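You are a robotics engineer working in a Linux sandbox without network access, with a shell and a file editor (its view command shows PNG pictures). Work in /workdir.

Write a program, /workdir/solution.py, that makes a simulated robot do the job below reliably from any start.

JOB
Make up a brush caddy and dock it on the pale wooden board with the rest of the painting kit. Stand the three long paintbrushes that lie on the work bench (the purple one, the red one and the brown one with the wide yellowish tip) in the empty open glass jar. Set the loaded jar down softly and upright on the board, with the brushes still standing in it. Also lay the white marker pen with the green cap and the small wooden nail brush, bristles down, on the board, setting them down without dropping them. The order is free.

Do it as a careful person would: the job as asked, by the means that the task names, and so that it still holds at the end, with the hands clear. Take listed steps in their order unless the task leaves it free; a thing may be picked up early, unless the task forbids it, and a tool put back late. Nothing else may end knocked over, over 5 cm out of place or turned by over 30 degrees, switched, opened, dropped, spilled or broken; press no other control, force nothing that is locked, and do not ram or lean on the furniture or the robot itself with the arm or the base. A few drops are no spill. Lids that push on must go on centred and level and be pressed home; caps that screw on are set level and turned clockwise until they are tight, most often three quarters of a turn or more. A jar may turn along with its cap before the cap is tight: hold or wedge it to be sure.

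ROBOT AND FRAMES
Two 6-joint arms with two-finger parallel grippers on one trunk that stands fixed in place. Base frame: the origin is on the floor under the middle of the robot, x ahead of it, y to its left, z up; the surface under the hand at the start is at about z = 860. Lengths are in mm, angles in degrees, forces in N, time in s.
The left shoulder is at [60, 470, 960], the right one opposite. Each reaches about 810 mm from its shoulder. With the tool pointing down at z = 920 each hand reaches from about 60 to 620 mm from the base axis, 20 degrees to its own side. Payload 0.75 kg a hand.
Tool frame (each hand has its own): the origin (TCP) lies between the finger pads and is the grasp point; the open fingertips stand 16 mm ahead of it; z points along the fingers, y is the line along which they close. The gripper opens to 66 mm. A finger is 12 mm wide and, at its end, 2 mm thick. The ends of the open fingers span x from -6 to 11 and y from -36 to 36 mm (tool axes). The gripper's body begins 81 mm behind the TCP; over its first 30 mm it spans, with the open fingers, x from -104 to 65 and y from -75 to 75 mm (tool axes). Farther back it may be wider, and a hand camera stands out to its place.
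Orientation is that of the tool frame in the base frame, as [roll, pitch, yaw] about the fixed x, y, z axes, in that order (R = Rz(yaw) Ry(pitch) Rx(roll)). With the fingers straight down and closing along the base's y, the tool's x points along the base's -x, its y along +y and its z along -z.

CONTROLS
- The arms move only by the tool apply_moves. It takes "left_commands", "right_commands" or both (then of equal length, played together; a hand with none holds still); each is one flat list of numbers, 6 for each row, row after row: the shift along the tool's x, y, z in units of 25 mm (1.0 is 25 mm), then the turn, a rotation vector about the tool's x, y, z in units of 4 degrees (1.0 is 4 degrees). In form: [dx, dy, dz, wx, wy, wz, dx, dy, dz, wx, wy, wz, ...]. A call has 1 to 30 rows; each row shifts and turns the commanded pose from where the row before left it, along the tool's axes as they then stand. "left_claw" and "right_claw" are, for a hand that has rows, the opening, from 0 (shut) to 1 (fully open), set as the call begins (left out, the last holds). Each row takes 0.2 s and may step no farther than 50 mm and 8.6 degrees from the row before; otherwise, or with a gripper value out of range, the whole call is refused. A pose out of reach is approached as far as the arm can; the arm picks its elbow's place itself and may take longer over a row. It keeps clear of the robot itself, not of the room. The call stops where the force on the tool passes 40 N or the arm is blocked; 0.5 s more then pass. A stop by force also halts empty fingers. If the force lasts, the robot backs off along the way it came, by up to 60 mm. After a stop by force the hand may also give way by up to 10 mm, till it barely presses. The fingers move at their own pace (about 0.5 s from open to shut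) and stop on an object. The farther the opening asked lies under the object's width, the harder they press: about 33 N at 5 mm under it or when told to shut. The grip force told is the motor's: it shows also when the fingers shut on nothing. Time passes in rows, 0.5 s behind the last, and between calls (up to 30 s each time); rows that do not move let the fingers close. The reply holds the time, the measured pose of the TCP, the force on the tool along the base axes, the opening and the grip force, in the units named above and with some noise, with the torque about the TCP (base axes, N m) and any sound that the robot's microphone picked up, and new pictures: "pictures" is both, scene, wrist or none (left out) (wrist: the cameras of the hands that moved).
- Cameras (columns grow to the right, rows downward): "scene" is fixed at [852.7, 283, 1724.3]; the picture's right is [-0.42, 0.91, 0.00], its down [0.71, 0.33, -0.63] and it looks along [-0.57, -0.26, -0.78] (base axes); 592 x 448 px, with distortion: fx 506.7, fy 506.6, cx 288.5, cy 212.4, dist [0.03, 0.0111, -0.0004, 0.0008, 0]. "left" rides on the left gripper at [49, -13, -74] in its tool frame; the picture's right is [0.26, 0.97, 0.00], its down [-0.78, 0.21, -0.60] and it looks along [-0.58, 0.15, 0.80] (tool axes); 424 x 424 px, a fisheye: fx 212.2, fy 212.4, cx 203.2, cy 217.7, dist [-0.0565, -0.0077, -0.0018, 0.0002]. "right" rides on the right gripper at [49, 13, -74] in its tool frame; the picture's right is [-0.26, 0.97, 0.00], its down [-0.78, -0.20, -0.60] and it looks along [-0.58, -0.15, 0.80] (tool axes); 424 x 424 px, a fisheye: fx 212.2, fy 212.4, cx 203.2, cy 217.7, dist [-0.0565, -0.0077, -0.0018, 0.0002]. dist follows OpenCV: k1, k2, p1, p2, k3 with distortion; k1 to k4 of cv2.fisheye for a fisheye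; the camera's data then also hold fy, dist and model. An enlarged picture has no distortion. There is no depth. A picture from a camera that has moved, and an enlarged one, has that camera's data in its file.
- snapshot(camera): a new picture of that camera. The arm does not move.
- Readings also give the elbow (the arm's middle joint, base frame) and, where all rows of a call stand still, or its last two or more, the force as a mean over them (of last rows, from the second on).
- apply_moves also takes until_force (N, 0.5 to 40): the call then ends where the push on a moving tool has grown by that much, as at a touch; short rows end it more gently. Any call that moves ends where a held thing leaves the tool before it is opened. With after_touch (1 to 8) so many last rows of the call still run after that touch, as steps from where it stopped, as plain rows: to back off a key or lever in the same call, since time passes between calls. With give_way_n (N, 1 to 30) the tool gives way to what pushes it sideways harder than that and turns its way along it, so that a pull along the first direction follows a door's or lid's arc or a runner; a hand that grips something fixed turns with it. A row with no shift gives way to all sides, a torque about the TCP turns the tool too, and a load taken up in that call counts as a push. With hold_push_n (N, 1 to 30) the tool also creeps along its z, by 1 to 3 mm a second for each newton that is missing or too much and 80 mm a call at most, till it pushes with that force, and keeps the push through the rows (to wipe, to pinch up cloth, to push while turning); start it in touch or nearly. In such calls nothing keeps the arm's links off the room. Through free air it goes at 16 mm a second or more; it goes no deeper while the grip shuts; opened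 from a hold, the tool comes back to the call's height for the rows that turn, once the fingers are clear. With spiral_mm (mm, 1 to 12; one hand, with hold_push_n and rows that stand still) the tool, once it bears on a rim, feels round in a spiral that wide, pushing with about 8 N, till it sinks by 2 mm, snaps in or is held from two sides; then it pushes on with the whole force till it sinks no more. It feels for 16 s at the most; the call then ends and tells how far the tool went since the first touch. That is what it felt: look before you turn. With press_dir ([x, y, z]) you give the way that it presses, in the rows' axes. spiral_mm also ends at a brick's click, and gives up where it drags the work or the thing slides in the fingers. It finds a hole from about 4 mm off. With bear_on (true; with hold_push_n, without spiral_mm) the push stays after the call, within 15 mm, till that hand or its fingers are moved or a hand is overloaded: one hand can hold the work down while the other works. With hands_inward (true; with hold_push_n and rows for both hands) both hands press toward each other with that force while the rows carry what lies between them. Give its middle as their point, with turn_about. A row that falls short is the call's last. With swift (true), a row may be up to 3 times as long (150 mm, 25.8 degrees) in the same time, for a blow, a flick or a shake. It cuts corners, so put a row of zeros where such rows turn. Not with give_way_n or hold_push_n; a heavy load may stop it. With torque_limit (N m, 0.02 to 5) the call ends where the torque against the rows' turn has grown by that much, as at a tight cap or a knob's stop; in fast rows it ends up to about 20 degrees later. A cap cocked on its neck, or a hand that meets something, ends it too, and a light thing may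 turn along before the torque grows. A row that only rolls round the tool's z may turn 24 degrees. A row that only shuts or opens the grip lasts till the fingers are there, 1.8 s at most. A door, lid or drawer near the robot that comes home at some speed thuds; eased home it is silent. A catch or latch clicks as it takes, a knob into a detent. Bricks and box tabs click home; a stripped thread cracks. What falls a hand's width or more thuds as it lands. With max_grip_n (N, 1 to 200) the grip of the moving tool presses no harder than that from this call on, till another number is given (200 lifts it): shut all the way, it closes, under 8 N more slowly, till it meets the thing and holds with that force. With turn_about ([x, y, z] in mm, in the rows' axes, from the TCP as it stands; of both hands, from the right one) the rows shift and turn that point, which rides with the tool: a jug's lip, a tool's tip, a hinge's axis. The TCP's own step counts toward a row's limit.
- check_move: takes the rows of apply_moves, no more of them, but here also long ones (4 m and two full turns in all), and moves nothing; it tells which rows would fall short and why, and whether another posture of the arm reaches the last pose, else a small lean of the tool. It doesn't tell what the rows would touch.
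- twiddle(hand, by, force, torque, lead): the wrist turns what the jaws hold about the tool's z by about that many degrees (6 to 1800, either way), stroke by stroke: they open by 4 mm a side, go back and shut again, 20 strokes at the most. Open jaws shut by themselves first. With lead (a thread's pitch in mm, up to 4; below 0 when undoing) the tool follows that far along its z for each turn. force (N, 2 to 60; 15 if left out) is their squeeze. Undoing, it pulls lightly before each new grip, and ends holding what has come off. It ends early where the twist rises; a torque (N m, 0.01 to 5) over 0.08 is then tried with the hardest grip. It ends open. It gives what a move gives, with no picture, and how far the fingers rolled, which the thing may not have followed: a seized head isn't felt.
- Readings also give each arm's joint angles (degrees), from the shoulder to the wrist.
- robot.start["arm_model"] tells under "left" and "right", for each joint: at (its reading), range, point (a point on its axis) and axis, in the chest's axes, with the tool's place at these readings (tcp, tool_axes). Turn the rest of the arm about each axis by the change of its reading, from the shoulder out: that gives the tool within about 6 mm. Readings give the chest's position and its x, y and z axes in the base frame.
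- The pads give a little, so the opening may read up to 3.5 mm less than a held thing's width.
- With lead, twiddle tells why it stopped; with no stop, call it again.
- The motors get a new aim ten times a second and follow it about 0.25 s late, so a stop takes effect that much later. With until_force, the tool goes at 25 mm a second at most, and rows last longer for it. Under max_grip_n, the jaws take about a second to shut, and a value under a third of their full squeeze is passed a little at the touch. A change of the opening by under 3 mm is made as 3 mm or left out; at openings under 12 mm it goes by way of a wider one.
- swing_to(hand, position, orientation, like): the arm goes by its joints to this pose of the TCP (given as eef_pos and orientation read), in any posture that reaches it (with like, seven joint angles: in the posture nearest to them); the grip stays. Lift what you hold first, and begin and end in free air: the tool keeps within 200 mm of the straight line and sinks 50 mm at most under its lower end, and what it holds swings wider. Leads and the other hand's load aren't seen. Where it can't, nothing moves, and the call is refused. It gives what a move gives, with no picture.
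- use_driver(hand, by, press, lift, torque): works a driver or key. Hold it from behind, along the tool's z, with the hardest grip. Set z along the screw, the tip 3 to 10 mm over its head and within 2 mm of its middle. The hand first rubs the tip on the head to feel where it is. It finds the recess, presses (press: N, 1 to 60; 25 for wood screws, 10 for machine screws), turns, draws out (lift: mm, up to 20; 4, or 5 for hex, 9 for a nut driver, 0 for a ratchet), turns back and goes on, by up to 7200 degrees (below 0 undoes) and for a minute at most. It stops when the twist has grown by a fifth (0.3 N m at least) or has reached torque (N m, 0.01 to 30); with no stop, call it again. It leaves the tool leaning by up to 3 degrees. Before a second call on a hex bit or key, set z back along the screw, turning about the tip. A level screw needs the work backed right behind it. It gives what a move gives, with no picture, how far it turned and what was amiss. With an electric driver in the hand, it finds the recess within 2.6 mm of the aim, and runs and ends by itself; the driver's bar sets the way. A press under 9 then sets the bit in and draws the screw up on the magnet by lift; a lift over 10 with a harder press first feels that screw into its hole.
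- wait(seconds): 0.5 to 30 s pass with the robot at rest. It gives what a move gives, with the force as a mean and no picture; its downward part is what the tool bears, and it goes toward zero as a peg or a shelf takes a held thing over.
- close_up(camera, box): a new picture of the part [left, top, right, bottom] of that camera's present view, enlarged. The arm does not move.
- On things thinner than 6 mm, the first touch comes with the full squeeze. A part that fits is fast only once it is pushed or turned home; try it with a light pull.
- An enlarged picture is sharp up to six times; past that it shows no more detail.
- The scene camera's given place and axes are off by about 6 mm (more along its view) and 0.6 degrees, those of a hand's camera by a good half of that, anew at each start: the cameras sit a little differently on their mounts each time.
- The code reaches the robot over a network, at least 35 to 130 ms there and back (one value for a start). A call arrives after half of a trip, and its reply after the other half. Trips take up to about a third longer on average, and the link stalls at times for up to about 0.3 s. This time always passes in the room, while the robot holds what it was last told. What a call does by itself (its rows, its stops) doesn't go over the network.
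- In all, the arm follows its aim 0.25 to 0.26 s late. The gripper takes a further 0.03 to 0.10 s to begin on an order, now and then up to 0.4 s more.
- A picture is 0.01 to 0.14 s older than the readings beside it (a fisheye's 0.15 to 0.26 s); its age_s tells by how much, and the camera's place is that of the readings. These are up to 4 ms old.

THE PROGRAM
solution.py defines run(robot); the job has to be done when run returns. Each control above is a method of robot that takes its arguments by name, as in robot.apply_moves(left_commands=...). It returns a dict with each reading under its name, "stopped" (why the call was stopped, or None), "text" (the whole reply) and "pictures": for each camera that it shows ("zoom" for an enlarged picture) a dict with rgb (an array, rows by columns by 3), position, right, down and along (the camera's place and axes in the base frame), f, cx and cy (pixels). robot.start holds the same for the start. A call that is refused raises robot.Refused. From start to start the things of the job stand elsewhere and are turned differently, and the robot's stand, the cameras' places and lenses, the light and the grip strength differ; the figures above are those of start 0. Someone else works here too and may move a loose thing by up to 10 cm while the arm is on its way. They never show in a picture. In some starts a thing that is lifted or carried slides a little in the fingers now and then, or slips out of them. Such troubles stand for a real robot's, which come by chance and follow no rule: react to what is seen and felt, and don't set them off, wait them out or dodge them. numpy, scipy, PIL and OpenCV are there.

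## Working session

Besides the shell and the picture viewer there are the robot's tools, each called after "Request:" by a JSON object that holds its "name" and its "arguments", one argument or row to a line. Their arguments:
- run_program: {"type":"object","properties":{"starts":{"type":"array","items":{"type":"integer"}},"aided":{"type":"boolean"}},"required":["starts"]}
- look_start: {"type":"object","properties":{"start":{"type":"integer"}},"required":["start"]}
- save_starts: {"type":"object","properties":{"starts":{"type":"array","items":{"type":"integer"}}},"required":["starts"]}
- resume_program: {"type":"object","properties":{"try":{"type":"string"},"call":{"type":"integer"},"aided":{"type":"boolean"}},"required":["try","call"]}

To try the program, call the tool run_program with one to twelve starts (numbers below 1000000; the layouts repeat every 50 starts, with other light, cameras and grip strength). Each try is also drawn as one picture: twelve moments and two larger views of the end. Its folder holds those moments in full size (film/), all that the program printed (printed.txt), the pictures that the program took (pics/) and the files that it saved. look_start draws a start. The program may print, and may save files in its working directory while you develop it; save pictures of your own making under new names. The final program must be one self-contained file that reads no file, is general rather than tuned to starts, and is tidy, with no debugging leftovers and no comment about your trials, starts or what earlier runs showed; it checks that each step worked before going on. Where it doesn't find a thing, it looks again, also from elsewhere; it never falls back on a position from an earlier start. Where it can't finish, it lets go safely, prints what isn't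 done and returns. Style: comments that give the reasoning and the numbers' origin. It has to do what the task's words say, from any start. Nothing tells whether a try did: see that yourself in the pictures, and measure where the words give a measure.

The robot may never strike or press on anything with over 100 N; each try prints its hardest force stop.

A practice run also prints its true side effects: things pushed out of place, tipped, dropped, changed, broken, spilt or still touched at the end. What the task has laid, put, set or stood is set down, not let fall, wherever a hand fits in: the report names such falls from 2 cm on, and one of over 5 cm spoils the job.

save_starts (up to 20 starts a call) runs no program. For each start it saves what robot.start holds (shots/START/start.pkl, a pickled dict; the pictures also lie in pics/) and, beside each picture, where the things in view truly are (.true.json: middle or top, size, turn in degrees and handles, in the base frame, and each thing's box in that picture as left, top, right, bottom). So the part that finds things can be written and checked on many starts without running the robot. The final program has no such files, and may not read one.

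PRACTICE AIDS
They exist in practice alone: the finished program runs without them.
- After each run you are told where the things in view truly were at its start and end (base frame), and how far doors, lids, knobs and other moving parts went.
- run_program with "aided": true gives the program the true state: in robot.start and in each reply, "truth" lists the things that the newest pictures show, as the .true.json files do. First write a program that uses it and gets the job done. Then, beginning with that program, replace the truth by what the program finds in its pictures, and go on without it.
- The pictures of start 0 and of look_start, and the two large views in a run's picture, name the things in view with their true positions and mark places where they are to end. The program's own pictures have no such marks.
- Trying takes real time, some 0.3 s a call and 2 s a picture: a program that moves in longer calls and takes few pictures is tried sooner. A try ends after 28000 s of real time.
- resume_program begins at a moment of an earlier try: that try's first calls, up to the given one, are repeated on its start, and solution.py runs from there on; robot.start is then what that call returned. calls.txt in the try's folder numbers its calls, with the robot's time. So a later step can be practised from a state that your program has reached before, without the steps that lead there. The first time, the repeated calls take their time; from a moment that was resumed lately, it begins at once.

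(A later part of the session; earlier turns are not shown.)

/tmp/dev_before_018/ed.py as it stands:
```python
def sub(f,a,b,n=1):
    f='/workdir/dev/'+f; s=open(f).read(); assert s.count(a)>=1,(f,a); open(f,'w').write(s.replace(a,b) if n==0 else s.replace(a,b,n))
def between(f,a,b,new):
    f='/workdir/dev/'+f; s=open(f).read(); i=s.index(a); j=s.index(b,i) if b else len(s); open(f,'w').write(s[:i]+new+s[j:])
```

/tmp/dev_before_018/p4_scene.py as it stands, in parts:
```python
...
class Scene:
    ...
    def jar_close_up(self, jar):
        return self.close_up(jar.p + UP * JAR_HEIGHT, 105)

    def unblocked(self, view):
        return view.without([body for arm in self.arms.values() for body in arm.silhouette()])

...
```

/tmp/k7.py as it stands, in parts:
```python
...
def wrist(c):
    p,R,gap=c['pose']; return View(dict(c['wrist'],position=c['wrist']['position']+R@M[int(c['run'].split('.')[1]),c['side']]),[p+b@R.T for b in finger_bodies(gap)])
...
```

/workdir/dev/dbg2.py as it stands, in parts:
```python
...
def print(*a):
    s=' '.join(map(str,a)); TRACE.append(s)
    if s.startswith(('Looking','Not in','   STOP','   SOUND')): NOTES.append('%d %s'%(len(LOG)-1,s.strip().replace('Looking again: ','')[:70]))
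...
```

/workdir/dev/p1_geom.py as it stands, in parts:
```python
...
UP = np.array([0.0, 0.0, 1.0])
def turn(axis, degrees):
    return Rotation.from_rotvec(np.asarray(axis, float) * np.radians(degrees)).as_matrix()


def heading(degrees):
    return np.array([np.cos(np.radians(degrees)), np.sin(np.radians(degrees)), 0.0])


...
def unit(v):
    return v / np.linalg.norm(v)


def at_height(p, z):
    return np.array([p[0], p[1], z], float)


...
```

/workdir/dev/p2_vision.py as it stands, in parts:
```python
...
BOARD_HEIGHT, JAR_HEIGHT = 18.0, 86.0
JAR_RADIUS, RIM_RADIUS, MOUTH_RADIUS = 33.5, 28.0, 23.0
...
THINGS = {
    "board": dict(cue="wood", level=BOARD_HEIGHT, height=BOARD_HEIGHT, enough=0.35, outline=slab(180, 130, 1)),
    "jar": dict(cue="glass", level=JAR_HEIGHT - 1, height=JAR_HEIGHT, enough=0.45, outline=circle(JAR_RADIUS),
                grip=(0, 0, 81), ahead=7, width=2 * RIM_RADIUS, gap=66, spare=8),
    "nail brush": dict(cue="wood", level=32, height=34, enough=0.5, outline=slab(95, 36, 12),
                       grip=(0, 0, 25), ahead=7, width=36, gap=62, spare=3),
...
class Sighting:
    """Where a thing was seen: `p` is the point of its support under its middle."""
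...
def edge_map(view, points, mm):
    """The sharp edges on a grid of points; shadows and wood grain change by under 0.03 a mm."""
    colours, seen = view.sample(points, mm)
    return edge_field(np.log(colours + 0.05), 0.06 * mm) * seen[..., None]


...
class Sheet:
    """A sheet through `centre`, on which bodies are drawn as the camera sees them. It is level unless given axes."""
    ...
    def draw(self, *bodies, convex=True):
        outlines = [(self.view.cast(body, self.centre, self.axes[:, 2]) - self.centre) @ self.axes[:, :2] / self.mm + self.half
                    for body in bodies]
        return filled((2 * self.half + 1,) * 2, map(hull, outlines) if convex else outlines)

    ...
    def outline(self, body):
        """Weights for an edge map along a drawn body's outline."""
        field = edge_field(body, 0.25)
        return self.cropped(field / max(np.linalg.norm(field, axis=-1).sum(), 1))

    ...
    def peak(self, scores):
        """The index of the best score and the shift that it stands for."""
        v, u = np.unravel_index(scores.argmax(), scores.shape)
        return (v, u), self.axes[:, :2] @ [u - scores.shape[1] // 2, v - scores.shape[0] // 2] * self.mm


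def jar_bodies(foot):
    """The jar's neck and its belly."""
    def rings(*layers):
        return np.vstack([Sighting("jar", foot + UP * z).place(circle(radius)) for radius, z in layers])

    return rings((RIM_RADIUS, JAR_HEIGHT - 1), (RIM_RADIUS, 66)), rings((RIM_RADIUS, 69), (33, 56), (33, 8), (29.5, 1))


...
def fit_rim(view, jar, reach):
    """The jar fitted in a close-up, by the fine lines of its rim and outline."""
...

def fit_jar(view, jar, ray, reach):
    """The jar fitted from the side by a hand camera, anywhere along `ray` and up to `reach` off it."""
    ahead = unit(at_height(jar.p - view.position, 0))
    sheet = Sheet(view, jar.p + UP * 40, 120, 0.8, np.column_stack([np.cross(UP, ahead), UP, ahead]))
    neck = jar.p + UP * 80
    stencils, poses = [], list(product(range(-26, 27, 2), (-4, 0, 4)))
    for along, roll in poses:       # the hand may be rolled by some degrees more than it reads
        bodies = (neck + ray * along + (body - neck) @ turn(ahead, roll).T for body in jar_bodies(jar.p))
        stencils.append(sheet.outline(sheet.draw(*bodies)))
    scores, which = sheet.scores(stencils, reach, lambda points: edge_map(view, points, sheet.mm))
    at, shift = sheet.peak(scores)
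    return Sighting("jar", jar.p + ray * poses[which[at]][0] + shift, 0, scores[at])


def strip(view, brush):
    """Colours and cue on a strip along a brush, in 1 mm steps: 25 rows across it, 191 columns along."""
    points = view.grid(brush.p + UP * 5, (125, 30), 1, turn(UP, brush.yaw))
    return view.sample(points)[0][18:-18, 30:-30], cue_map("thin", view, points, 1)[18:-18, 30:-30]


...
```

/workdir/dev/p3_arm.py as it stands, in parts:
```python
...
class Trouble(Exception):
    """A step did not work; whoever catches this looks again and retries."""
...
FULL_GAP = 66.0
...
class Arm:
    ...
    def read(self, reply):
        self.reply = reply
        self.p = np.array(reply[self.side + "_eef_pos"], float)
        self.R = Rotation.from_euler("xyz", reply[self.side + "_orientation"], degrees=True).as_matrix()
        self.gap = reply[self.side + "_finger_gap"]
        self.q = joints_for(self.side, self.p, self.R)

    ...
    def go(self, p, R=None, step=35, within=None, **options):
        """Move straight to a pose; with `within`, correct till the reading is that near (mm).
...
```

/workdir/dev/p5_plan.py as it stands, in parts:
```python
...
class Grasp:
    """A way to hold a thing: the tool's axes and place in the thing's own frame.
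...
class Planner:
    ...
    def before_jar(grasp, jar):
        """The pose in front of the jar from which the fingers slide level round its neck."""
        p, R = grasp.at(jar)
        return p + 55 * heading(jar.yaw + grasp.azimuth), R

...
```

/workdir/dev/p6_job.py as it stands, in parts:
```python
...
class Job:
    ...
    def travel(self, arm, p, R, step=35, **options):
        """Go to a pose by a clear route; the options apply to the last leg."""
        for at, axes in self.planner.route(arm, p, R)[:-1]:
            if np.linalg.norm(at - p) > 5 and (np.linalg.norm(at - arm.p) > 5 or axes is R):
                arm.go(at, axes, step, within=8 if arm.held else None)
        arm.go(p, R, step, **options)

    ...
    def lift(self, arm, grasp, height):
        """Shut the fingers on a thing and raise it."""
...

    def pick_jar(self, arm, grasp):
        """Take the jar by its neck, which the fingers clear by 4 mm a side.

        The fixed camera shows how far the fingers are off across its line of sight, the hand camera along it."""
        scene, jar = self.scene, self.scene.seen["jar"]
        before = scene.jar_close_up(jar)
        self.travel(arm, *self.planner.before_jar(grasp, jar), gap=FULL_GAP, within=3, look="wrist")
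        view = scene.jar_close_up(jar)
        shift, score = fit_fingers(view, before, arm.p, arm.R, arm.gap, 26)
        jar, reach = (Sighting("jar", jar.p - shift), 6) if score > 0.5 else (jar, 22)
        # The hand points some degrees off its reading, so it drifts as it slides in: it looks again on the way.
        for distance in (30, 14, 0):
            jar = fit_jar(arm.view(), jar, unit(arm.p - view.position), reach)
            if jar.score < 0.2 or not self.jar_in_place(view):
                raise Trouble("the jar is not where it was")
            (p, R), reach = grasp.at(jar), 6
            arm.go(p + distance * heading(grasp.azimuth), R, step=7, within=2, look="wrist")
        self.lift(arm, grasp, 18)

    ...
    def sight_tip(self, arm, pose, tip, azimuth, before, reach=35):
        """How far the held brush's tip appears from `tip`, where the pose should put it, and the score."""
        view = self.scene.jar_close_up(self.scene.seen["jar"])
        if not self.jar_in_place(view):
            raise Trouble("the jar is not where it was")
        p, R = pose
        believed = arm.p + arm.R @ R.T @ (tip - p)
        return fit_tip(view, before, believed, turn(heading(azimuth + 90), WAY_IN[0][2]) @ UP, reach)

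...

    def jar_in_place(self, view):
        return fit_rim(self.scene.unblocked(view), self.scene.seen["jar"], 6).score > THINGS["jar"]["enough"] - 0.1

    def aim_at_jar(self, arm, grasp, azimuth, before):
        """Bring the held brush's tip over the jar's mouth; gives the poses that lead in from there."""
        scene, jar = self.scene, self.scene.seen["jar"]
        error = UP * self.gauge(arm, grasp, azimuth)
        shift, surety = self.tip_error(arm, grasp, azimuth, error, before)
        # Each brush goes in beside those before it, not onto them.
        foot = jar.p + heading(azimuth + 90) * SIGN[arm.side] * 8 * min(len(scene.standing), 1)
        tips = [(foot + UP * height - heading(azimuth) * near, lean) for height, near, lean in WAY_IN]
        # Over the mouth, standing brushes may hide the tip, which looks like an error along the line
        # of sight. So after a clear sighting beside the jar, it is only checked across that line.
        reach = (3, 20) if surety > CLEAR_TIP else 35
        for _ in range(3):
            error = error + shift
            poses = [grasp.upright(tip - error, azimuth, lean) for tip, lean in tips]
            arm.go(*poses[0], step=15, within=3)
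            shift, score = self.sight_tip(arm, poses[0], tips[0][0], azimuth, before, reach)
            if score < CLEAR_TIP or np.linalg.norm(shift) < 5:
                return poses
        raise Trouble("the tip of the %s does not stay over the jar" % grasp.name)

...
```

View /workdir/view/a.png

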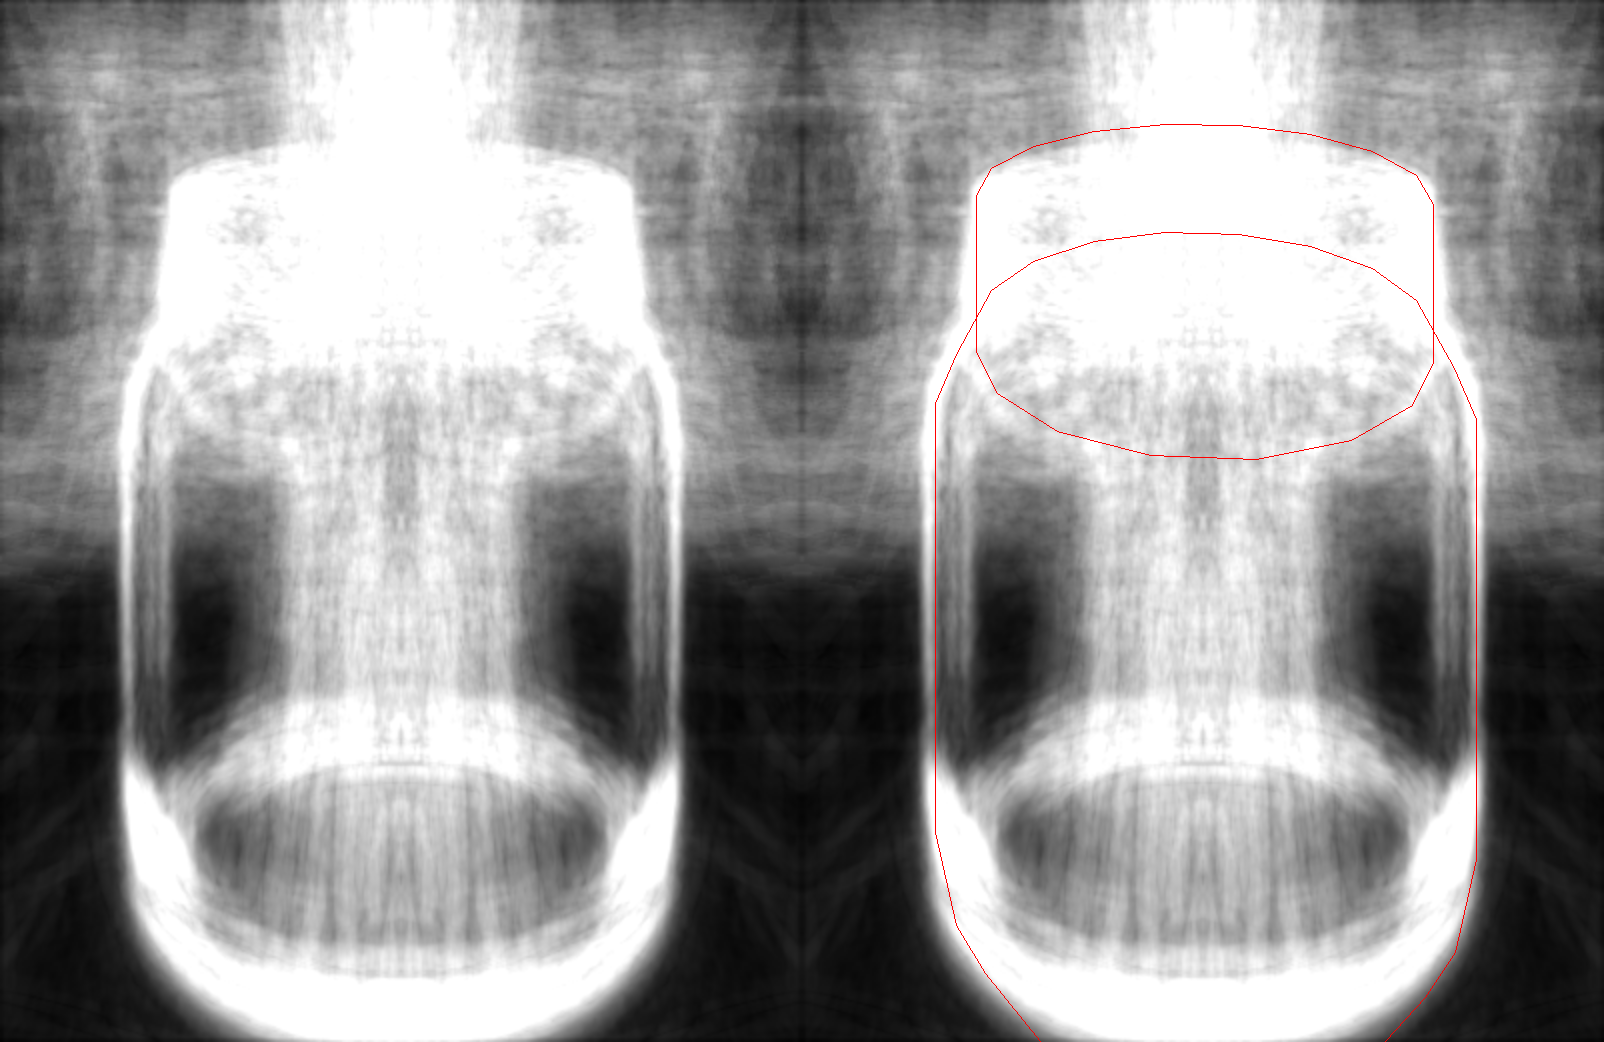

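```bash
cd /workdir && cat > /tmp/e9.py <<'EOF'
exec(open('/workdir/dev/ed.py').read())
sub('p2_vision.py','''rings((RIM_RADIUS, JAR_HEIGHT - 1), (RIM_RADIUS, 66)), rings((RIM_RADIUS, 69), (33, 56), (33, 8), (29.5, 1))''','''rings((RIM_RADIUS, JAR_HEIGHT - 1), (29, 68)), rings((29, 70), (33.3, 59), (33.3, 8), (29.5, 1))''')
between('p2_vision.py','def fit_jar(view','def strip(','''def fit_jar(view, jar, reach):
    """The jar fitted from the side by a hand camera; its size tells how far off it is."""
    ahead = unit(at_height(jar.p - view.position, 0))
    sheet = Sheet(view, jar.p + UP * 40, 120, 0.8, np.column_stack([np.cross(UP, ahead), UP, ahead]))
    neck = jar.p + UP * 80
    stencils, poses = [], list(product(range(-reach, reach + 1, 2), (-5, -2.5, 0, 2.5, 5)))
    for depth, roll in poses:       # the hand may be rolled by some degrees more than it reads
        bodies = (neck + ahead * depth + (body - neck) @ turn(ahead, roll).T for body in jar_bodies(jar.p))
        stencils.append(sheet.outline(sheet.draw(*bodies)))
    scores, which = sheet.scores(stencils, reach, lambda points: edge_map(view, points, sheet.mm))
    at, shift = sheet.peak(scores)
    return Sighting("jar", jar.p + ahead * poses[which[at]][0] + shift, 0, scores[at])


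''')
between('p6_job.py','''        """Take the jar by its neck''','''        self.lift(arm, grasp, 18)''','''        """Take the jar by its neck, which the fingers clear by 4 mm a side."""
        jar, reach = self.scene.seen["jar"], 26
        self.travel(arm, *self.planner.before_jar(grasp, jar), gap=FULL_GAP, within=3, look="wrist")
        self.check_jar()
        # The hand points some degrees off its reading and so drifts as it slides in: it looks again on the way.
        for distance in (30, 14, 0):
            jar = fit_jar(arm.view(), jar, reach)
            if jar.score < 0.25:
                raise Trouble("the jar does not show between the fingers")
            (p, R), reach = grasp.at(jar), 8
            arm.go(p + distance * heading(grasp.azimuth), R, step=7, within=2, look="wrist" if distance else None)
''')
between('p6_job.py','''        view = self.scene.jar_close_up(self.scene.seen["jar"])
''','''        p, R = pose
''','''        view = self.check_jar()
''')
between('p6_job.py','''    def jar_in_place(''','''    def aim_at_jar''','')
sub('p6_job.py','''    def pick_jar(self''','''    def check_jar(self):
        """A close-up of the jar, which has to be where it was last seen."""
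        jar = self.scene.seen["jar"]
        view = self.scene.jar_close_up(jar)
        if fit_rim(self.scene.unblocked(view), jar, 6).score < THINGS["jar"]["enough"] - 0.1:
            raise Trouble("the jar is not where it was")
        return view

    def pick_jar(self''')
EOF
python3 /tmp/e9.py && cat > /tmp/k8.py <<'EOF'
exec(open('/tmp/k7.py').read().split("if __name__")[0])
rows=[];t0=time.time()
for c in C:
    if np.linalg.norm(c['jar']-c['fit'])>60: c['jar']=at_height(c['true'],c['true'][2]-43)
    v=wrist(c); f=fit_jar(v,Sighting('jar',c['jar']),26); p,R,_=c['pose']
    g=Grasp(c['side'],'jar',c['az'],c['tilt']); want=g.at(f)[0]; d=(c['p1']-want)@turn(UP,c['az']-180); moved=(c['push']+c['push2'])@turn(UP,c['az']-180)
    fake=max(fit_jar(v,Sighting('jar',c['jar']+[0,k,0]),26).score for k in(-75,75))
    rows.append((d[0],d[1],d[2],moved[1],c['gap'],f.score,fake,np.abs(f.p-c['jar']).max(),c['run']))
for r in sorted(rows,key=lambda r:r[2]): print('%s dx %.0f dy %.1f moved %.0f | dz %.1f gap %.0f s %.2f fake %.2f far %.0f'%(r[8],r[0],r[1],r[3],r[2],*r[4:8]))
a=np.array([r[:8] for r in rows]); print('res',np.mean(a[:,1]-a[:,3]),np.std(a[:,1]-a[:,3]),'before',a[:,3].std(),(time.time()-t0)/len(C)/3)
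EOF
python3 /tmp/k8.py
```

```text
18.29 dx -4 dy 0.3 moved 1 | dz -5.0 gap 64 s 0.43 fake 0.26 far 10
19.33 dx 9 dy -6.9 moved -5 | dz -4.1 gap 58 s 0.46 fake 0.25 far 9
17.25 dx 1 dy 3.9 moved 0 | dz -3.1 gap 54 s 0.40 fake 0.20 far 13
16.22 dx -1 dy -1.4 moved -3 | dz -1.8 gap 55 s 0.49 fake 0.17 far 8
16.21 dx 3 dy 3.7 moved 0 | dz -1.4 gap 55 s 0.44 fake 0.22 far 4
18.29 dx -5 dy -2.5 moved -1 | dz -1.4 gap 64 s 0.46 fake 0.25 far 11
19.37 dx -1 dy 4.8 moved 8 | dz -0.8 gap 55 s 0.51 fake 0.22 far 4
16.19 dx -2 dy -2.7 moved 4 | dz -0.8 gap 54 s 0.46 fake 0.19 far 20
17.24 dx -0 dy 4.0 moved 5 | dz -0.7 gap 63 s 0.49 fake 0.21 far 9
19.29 dx -3 dy -2.4 moved 0 | dz -0.7 gap 64 s 0.45 fake 0.26 far 10
16.14 dx 1 dy 0.8 moved -1 | dz -0.6 gap 55 s 0.43 fake 0.21 far 8
18.35 dx -1 dy 1.7 moved -2 | dz -0.6 gap 63 s 0.50 fake 0.27 far 8
17.29 dx -3 dy 0.9 moved 6 | dz -0.3 gap 60 s 0.45 fake 0.24 far 10
18.33 dx 3 dy -5.2 moved -6 | dz -0.2 gap 55 s 0.48 fake 0.24 far 9
19.33 dx -1 dy -6.4 moved -8 | dz -0.1 gap 63 s 0.45 fake 0.17 far 3
19.24 dx 1 dy 3.4 moved 4 | dz 0.2 gap 63 s 0.50 fake 0.19 far 9
19.38 dx -1 dy 5.5 moved 9 | dz 0.2 gap 58 s 0.46 fake 0.27 far 6
18.24 dx -1 dy 1.4 moved 2 | dz 0.5 gap 65 s 0.49 fake 0.22 far 10
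18.33 dx -1 dy -1.1 moved -4 | dz 0.6 gap 55 s 0.48 fake 0.18 far 6
18.15 dx 1 dy -3.8 moved 0 | dz 0.8 gap 54 s 0.44 fake 0.20 far 5
17.31 dx -5 dy 2.3 moved 2 | dz 1.4 gap 60 s 0.48 fake 0.33 far 11
16.20 dx 2 dy -3.0 moved -6 | dz 1.5 gap 54 s 0.52 fake 0.35 far 10
16.18 dx -0 dy -1.7 moved -6 | dz 2.3 gap 55 s 0.47 fake 0.25 far 6
16.20 dx 1 dy 1.9 moved 1 | dz 2.3 gap 54 s 0.52 fake 0.24 far 7
19.39 dx -5 dy -1.7 moved -1 | dz 2.9 gap 62 s 0.45 fake 0.27 far 11
17.28 dx -5 dy 1.1 moved -3 | dz 3.9 gap 54 s 0.42 fake 0.24 far 10
17.25 dx -7 dy -4.5 moved 0 | dz 4.0 gap 55 s 0.46 fake 0.28 far 15
17.26 dx -2 dy -3.1 moved -8 | dz 4.0 gap 55 s 0.46 fake 0.24 far 7
17.27 dx -2 dy 1.3 moved -4 | dz 4.1 gap 55 s 0.41 fake 0.25 far 11
18.24 dx -2 dy 3.5 moved 5 | dz 4.2 gap 63 s 0.47 fake 0.20 far 11
19.36 dx 1 dy 2.4 moved 3 | dz 4.4 gap 60 s 0.51 fake 0.21 far 10
19.39 dx -8 dy -1.2 moved -3 | dz 4.5 gap 64 s 0.35 fake 0.27 far 26
16.16 dx -8 dy 2.7 moved 6 | dz 4.7 gap 60 s 0.44 fake 0.22 far 10
16.14 dx -6 dy 2.2 moved -1 | dz 5.1 gap 55 s 0.48 fake 0.26 far 13
16.23 dx -5 dy -7.6 moved -6 | dz 5.2 gap 55 s 0.46 fake 0.19 far 12
18.32 dx -2 dy 2.9 moved 1 | dz 6.7 gap 55 s 0.47 fake 0.26 far 10
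18.34 dx 4 dy -0.8 moved 1 | dz 7.1 gap 55 s 0.46 fake 0.33 far 15
19.30 dx -0 dy -0.5 moved 1 | dz 12.0 gap 55 s 0.52 fake 0.21 far 6
18.30 dx 2 dy -6.0 moved -3 | dz 12.5 gap 55 s 0.53 fake 0.31 far 6
17.30 dx -2 dy -3.9 moved -1 | dz 13.0 gap 55 s 0.52 fake 0.17 far 10
19.36 dx -15 dy -0.1 moved -0 | dz 19.7 gap 54 s 0.35 fake 0.23 far 26
res -0.09638470154454087 2.917578169245881 before 4.057787421988676 1.105068204848747
```

```bash
cd /workdir && ls dev && wc -l dev/p*.py && cat dev/build.sh && cat dev/p0_head.py dev/p1_geom.py
```

```text
build.sh
common.py
dbg.py
dbg2.py
ed.py
logsheet.py
overlay.py
p0_head.py
p1_geom.py
p2_vision.py
p3_arm.py
p4_scene.py
p5_plan.py
p6_job.py
probe_arm.py
probe_head.py
probe_phys.py
probe_push.py
sheet.py
truepose.py
    9 dev/p0_head.py
  105 dev/p1_geom.py
  495 dev/p2_vision.py
  151 dev/p3_arm.py
  152 dev/p4_scene.py
  243 dev/p5_plan.py
  360 dev/p6_job.py
   34 dev/probe_arm.py
   24 dev/probe_head.py
   72 dev/probe_phys.py
   33 dev/probe_push.py
 1678 total
cd /workdir
cat dev/p[0-6]_*.py > solution.py
[ "$1" = dev ] && cat dev/dbg2.py >> solution.py
python3 -c "import solution"
import copy
from collections import Counter
from itertools import product

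import cv2
import numpy as np
from scipy.spatial import ConvexHull
from scipy.spatial.transform import Rotation

# ------------------------------------------------------------------ geometry

UP = np.array([0.0, 0.0, 1.0])


def turn(axis, degrees):
    return Rotation.from_rotvec(np.asarray(axis, float) * np.radians(degrees)).as_matrix()


def heading(degrees):
    return np.array([np.cos(np.radians(degrees)), np.sin(np.radians(degrees)), 0.0])


def bearing(v):
    return float(np.degrees(np.arctan2(v[1], v[0])))


def wrap(degrees, period=360.0):
    return (degrees + period / 2) % period - period / 2


def unit(v):
    return v / np.linalg.norm(v)


def at_height(p, z):
    return np.array([p[0], p[1], z], float)


def tool_axes(azimuth, tilt):
    """Fingers down with the tool's x along `azimuth`, then leant by `tilt` toward that side.

    A negative tilt leans the other way, which puts the hand camera underneath."""
    h, t = heading(azimuth), np.radians(tilt)
    x, z = h * np.cos(t) + UP * np.sin(t), h * np.sin(t) - UP * np.cos(t)
    return np.column_stack([x, np.cross(z, x), z])


# Link lengths and joint ranges as robot.start["arm_model"] gives them.
SHOULDER = {"left": np.array([60.0, 470.0, 960.0]), "right": np.array([60.0, -470.0, 960.0])}
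SIGN = {"left": 1, "right": -1}
UPPER_ARM, FOREARM, WRIST_TO_TCP, ELBOW_OFFSET = 305.9, 300.0, 199.8, 11.3
JOINT_LOW = np.array([-175, -104, 2, -175, -105, -175.0])
JOINT_HIGH = np.array([175, 70, 178, 175, 126, 175.0])
STRAIGHT_WRIST = np.array([[0, 0, 1], [0, 1, 0], [-1, 0, 0.0]])


def joints_for(side, p, R):
    """Joint angles (elbow up, wrist bent downward) for a tool pose, or None out of reach."""
    w = p - WRIST_TO_TCP * R[:, 2] - SHOULDER[side]
    d = np.linalg.norm(w)
    if not 120 < d < UPPER_ARM + FOREARM:
        return None
    rise = np.degrees(np.arcsin(w[2] / d))
    upper = rise + np.degrees(np.arccos((UPPER_ARM**2 + d**2 - FOREARM**2) / (2 * UPPER_ARM * d)))
    fore = rise - np.degrees(np.arccos((FOREARM**2 + d**2 - UPPER_ARM**2) / (2 * FOREARM * d)))
    M = (turn(UP, bearing(w)) @ turn([0, 1, 0], -fore)).T @ R @ STRAIGHT_WRIST.T
    wrist = np.degrees([np.arctan2(M[1, 0], -M[2, 0]), np.arccos(np.clip(M[0, 0], -1, 1)),
                        np.arctan2(M[0, 1], M[0, 2])])
    shoulder = 90 - upper - ELBOW_OFFSET
    return np.array([bearing(w), shoulder, 90 - shoulder - fore, *wrist])


def pose_at(side, q):
    """The tool's place and axes at the joint angles q."""
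    waist = turn(UP, q[0])
    upper = waist @ turn([0, 1, 0], q[1] + ELBOW_OFFSET - 90)
    fore = waist @ turn([0, 1, 0], q[1] + q[2] - 90)
    R = fore @ turn([1, 0, 0], q[3]) @ turn([0, 1, 0], q[4]) @ turn([1, 0, 0], q[5]) @ STRAIGHT_WRIST
    return SHOULDER[side] + UPPER_ARM * upper[:, 0] + FOREARM * fore[:, 0] + WRIST_TO_TCP * R[:, 2], R


def reachable(side, p, R):
    """Joints for a pose that lies well inside every limit, else None.

    The wrist stays bent by 14 degrees or more: near straight, a small step of the
    tool takes a half turn of the forearm. The elbow stays 15 degrees short of stretched."""
    q = joints_for(side, p, R)
    if q is None or np.any(q < JOINT_LOW + 4) or np.any(q > JOINT_HIGH - 3) or q[4] < 14 or q[2] < 26:
        return None
    return q


FINGER_TIP = 16.0       # ahead of the TCP
FINGER_ENDS = [0, 1, 5, 6]      # the front two of each finger's five pieces


def block(x, y, z):
    return np.array([(a, b, c) for a in x for b in y for c in z], float)


def finger_bodies(gap):
    """Both fingers in the tool frame, as convex pieces: they widen and thicken behind the tips."""
    # Along the tool's z: the place, half the width (about x = 3) and the thickness.
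    stations = [(FINGER_TIP, 5, 2), (4, 8, 6.5), (-10, 12, 12), (-35, 19, 20), (-52, 26, 24), (-72, 26, 24)]
    return [np.vstack([block((3 - w, 3 + w), (side * gap / 2, side * (gap / 2 + t)), [z]) for z, w, t in pair])
            for side in (-1, 1) for pair in zip(stations, stations[1:])]


def hand_bodies(gap):
    """The whole hand in the tool frame: fingers, their rail, the two cameras' mounts and the wrist."""
    return finger_bodies(gap) + [block((-24, 24), (-75, 75), (-100, -72)), block((-112, -24), (-25, 25), (-135, -83)),
                                 block((24, 65), (-24, 24), (-100, -70)), block((-40, 25), (-35, 35), (-200, -100))]
```

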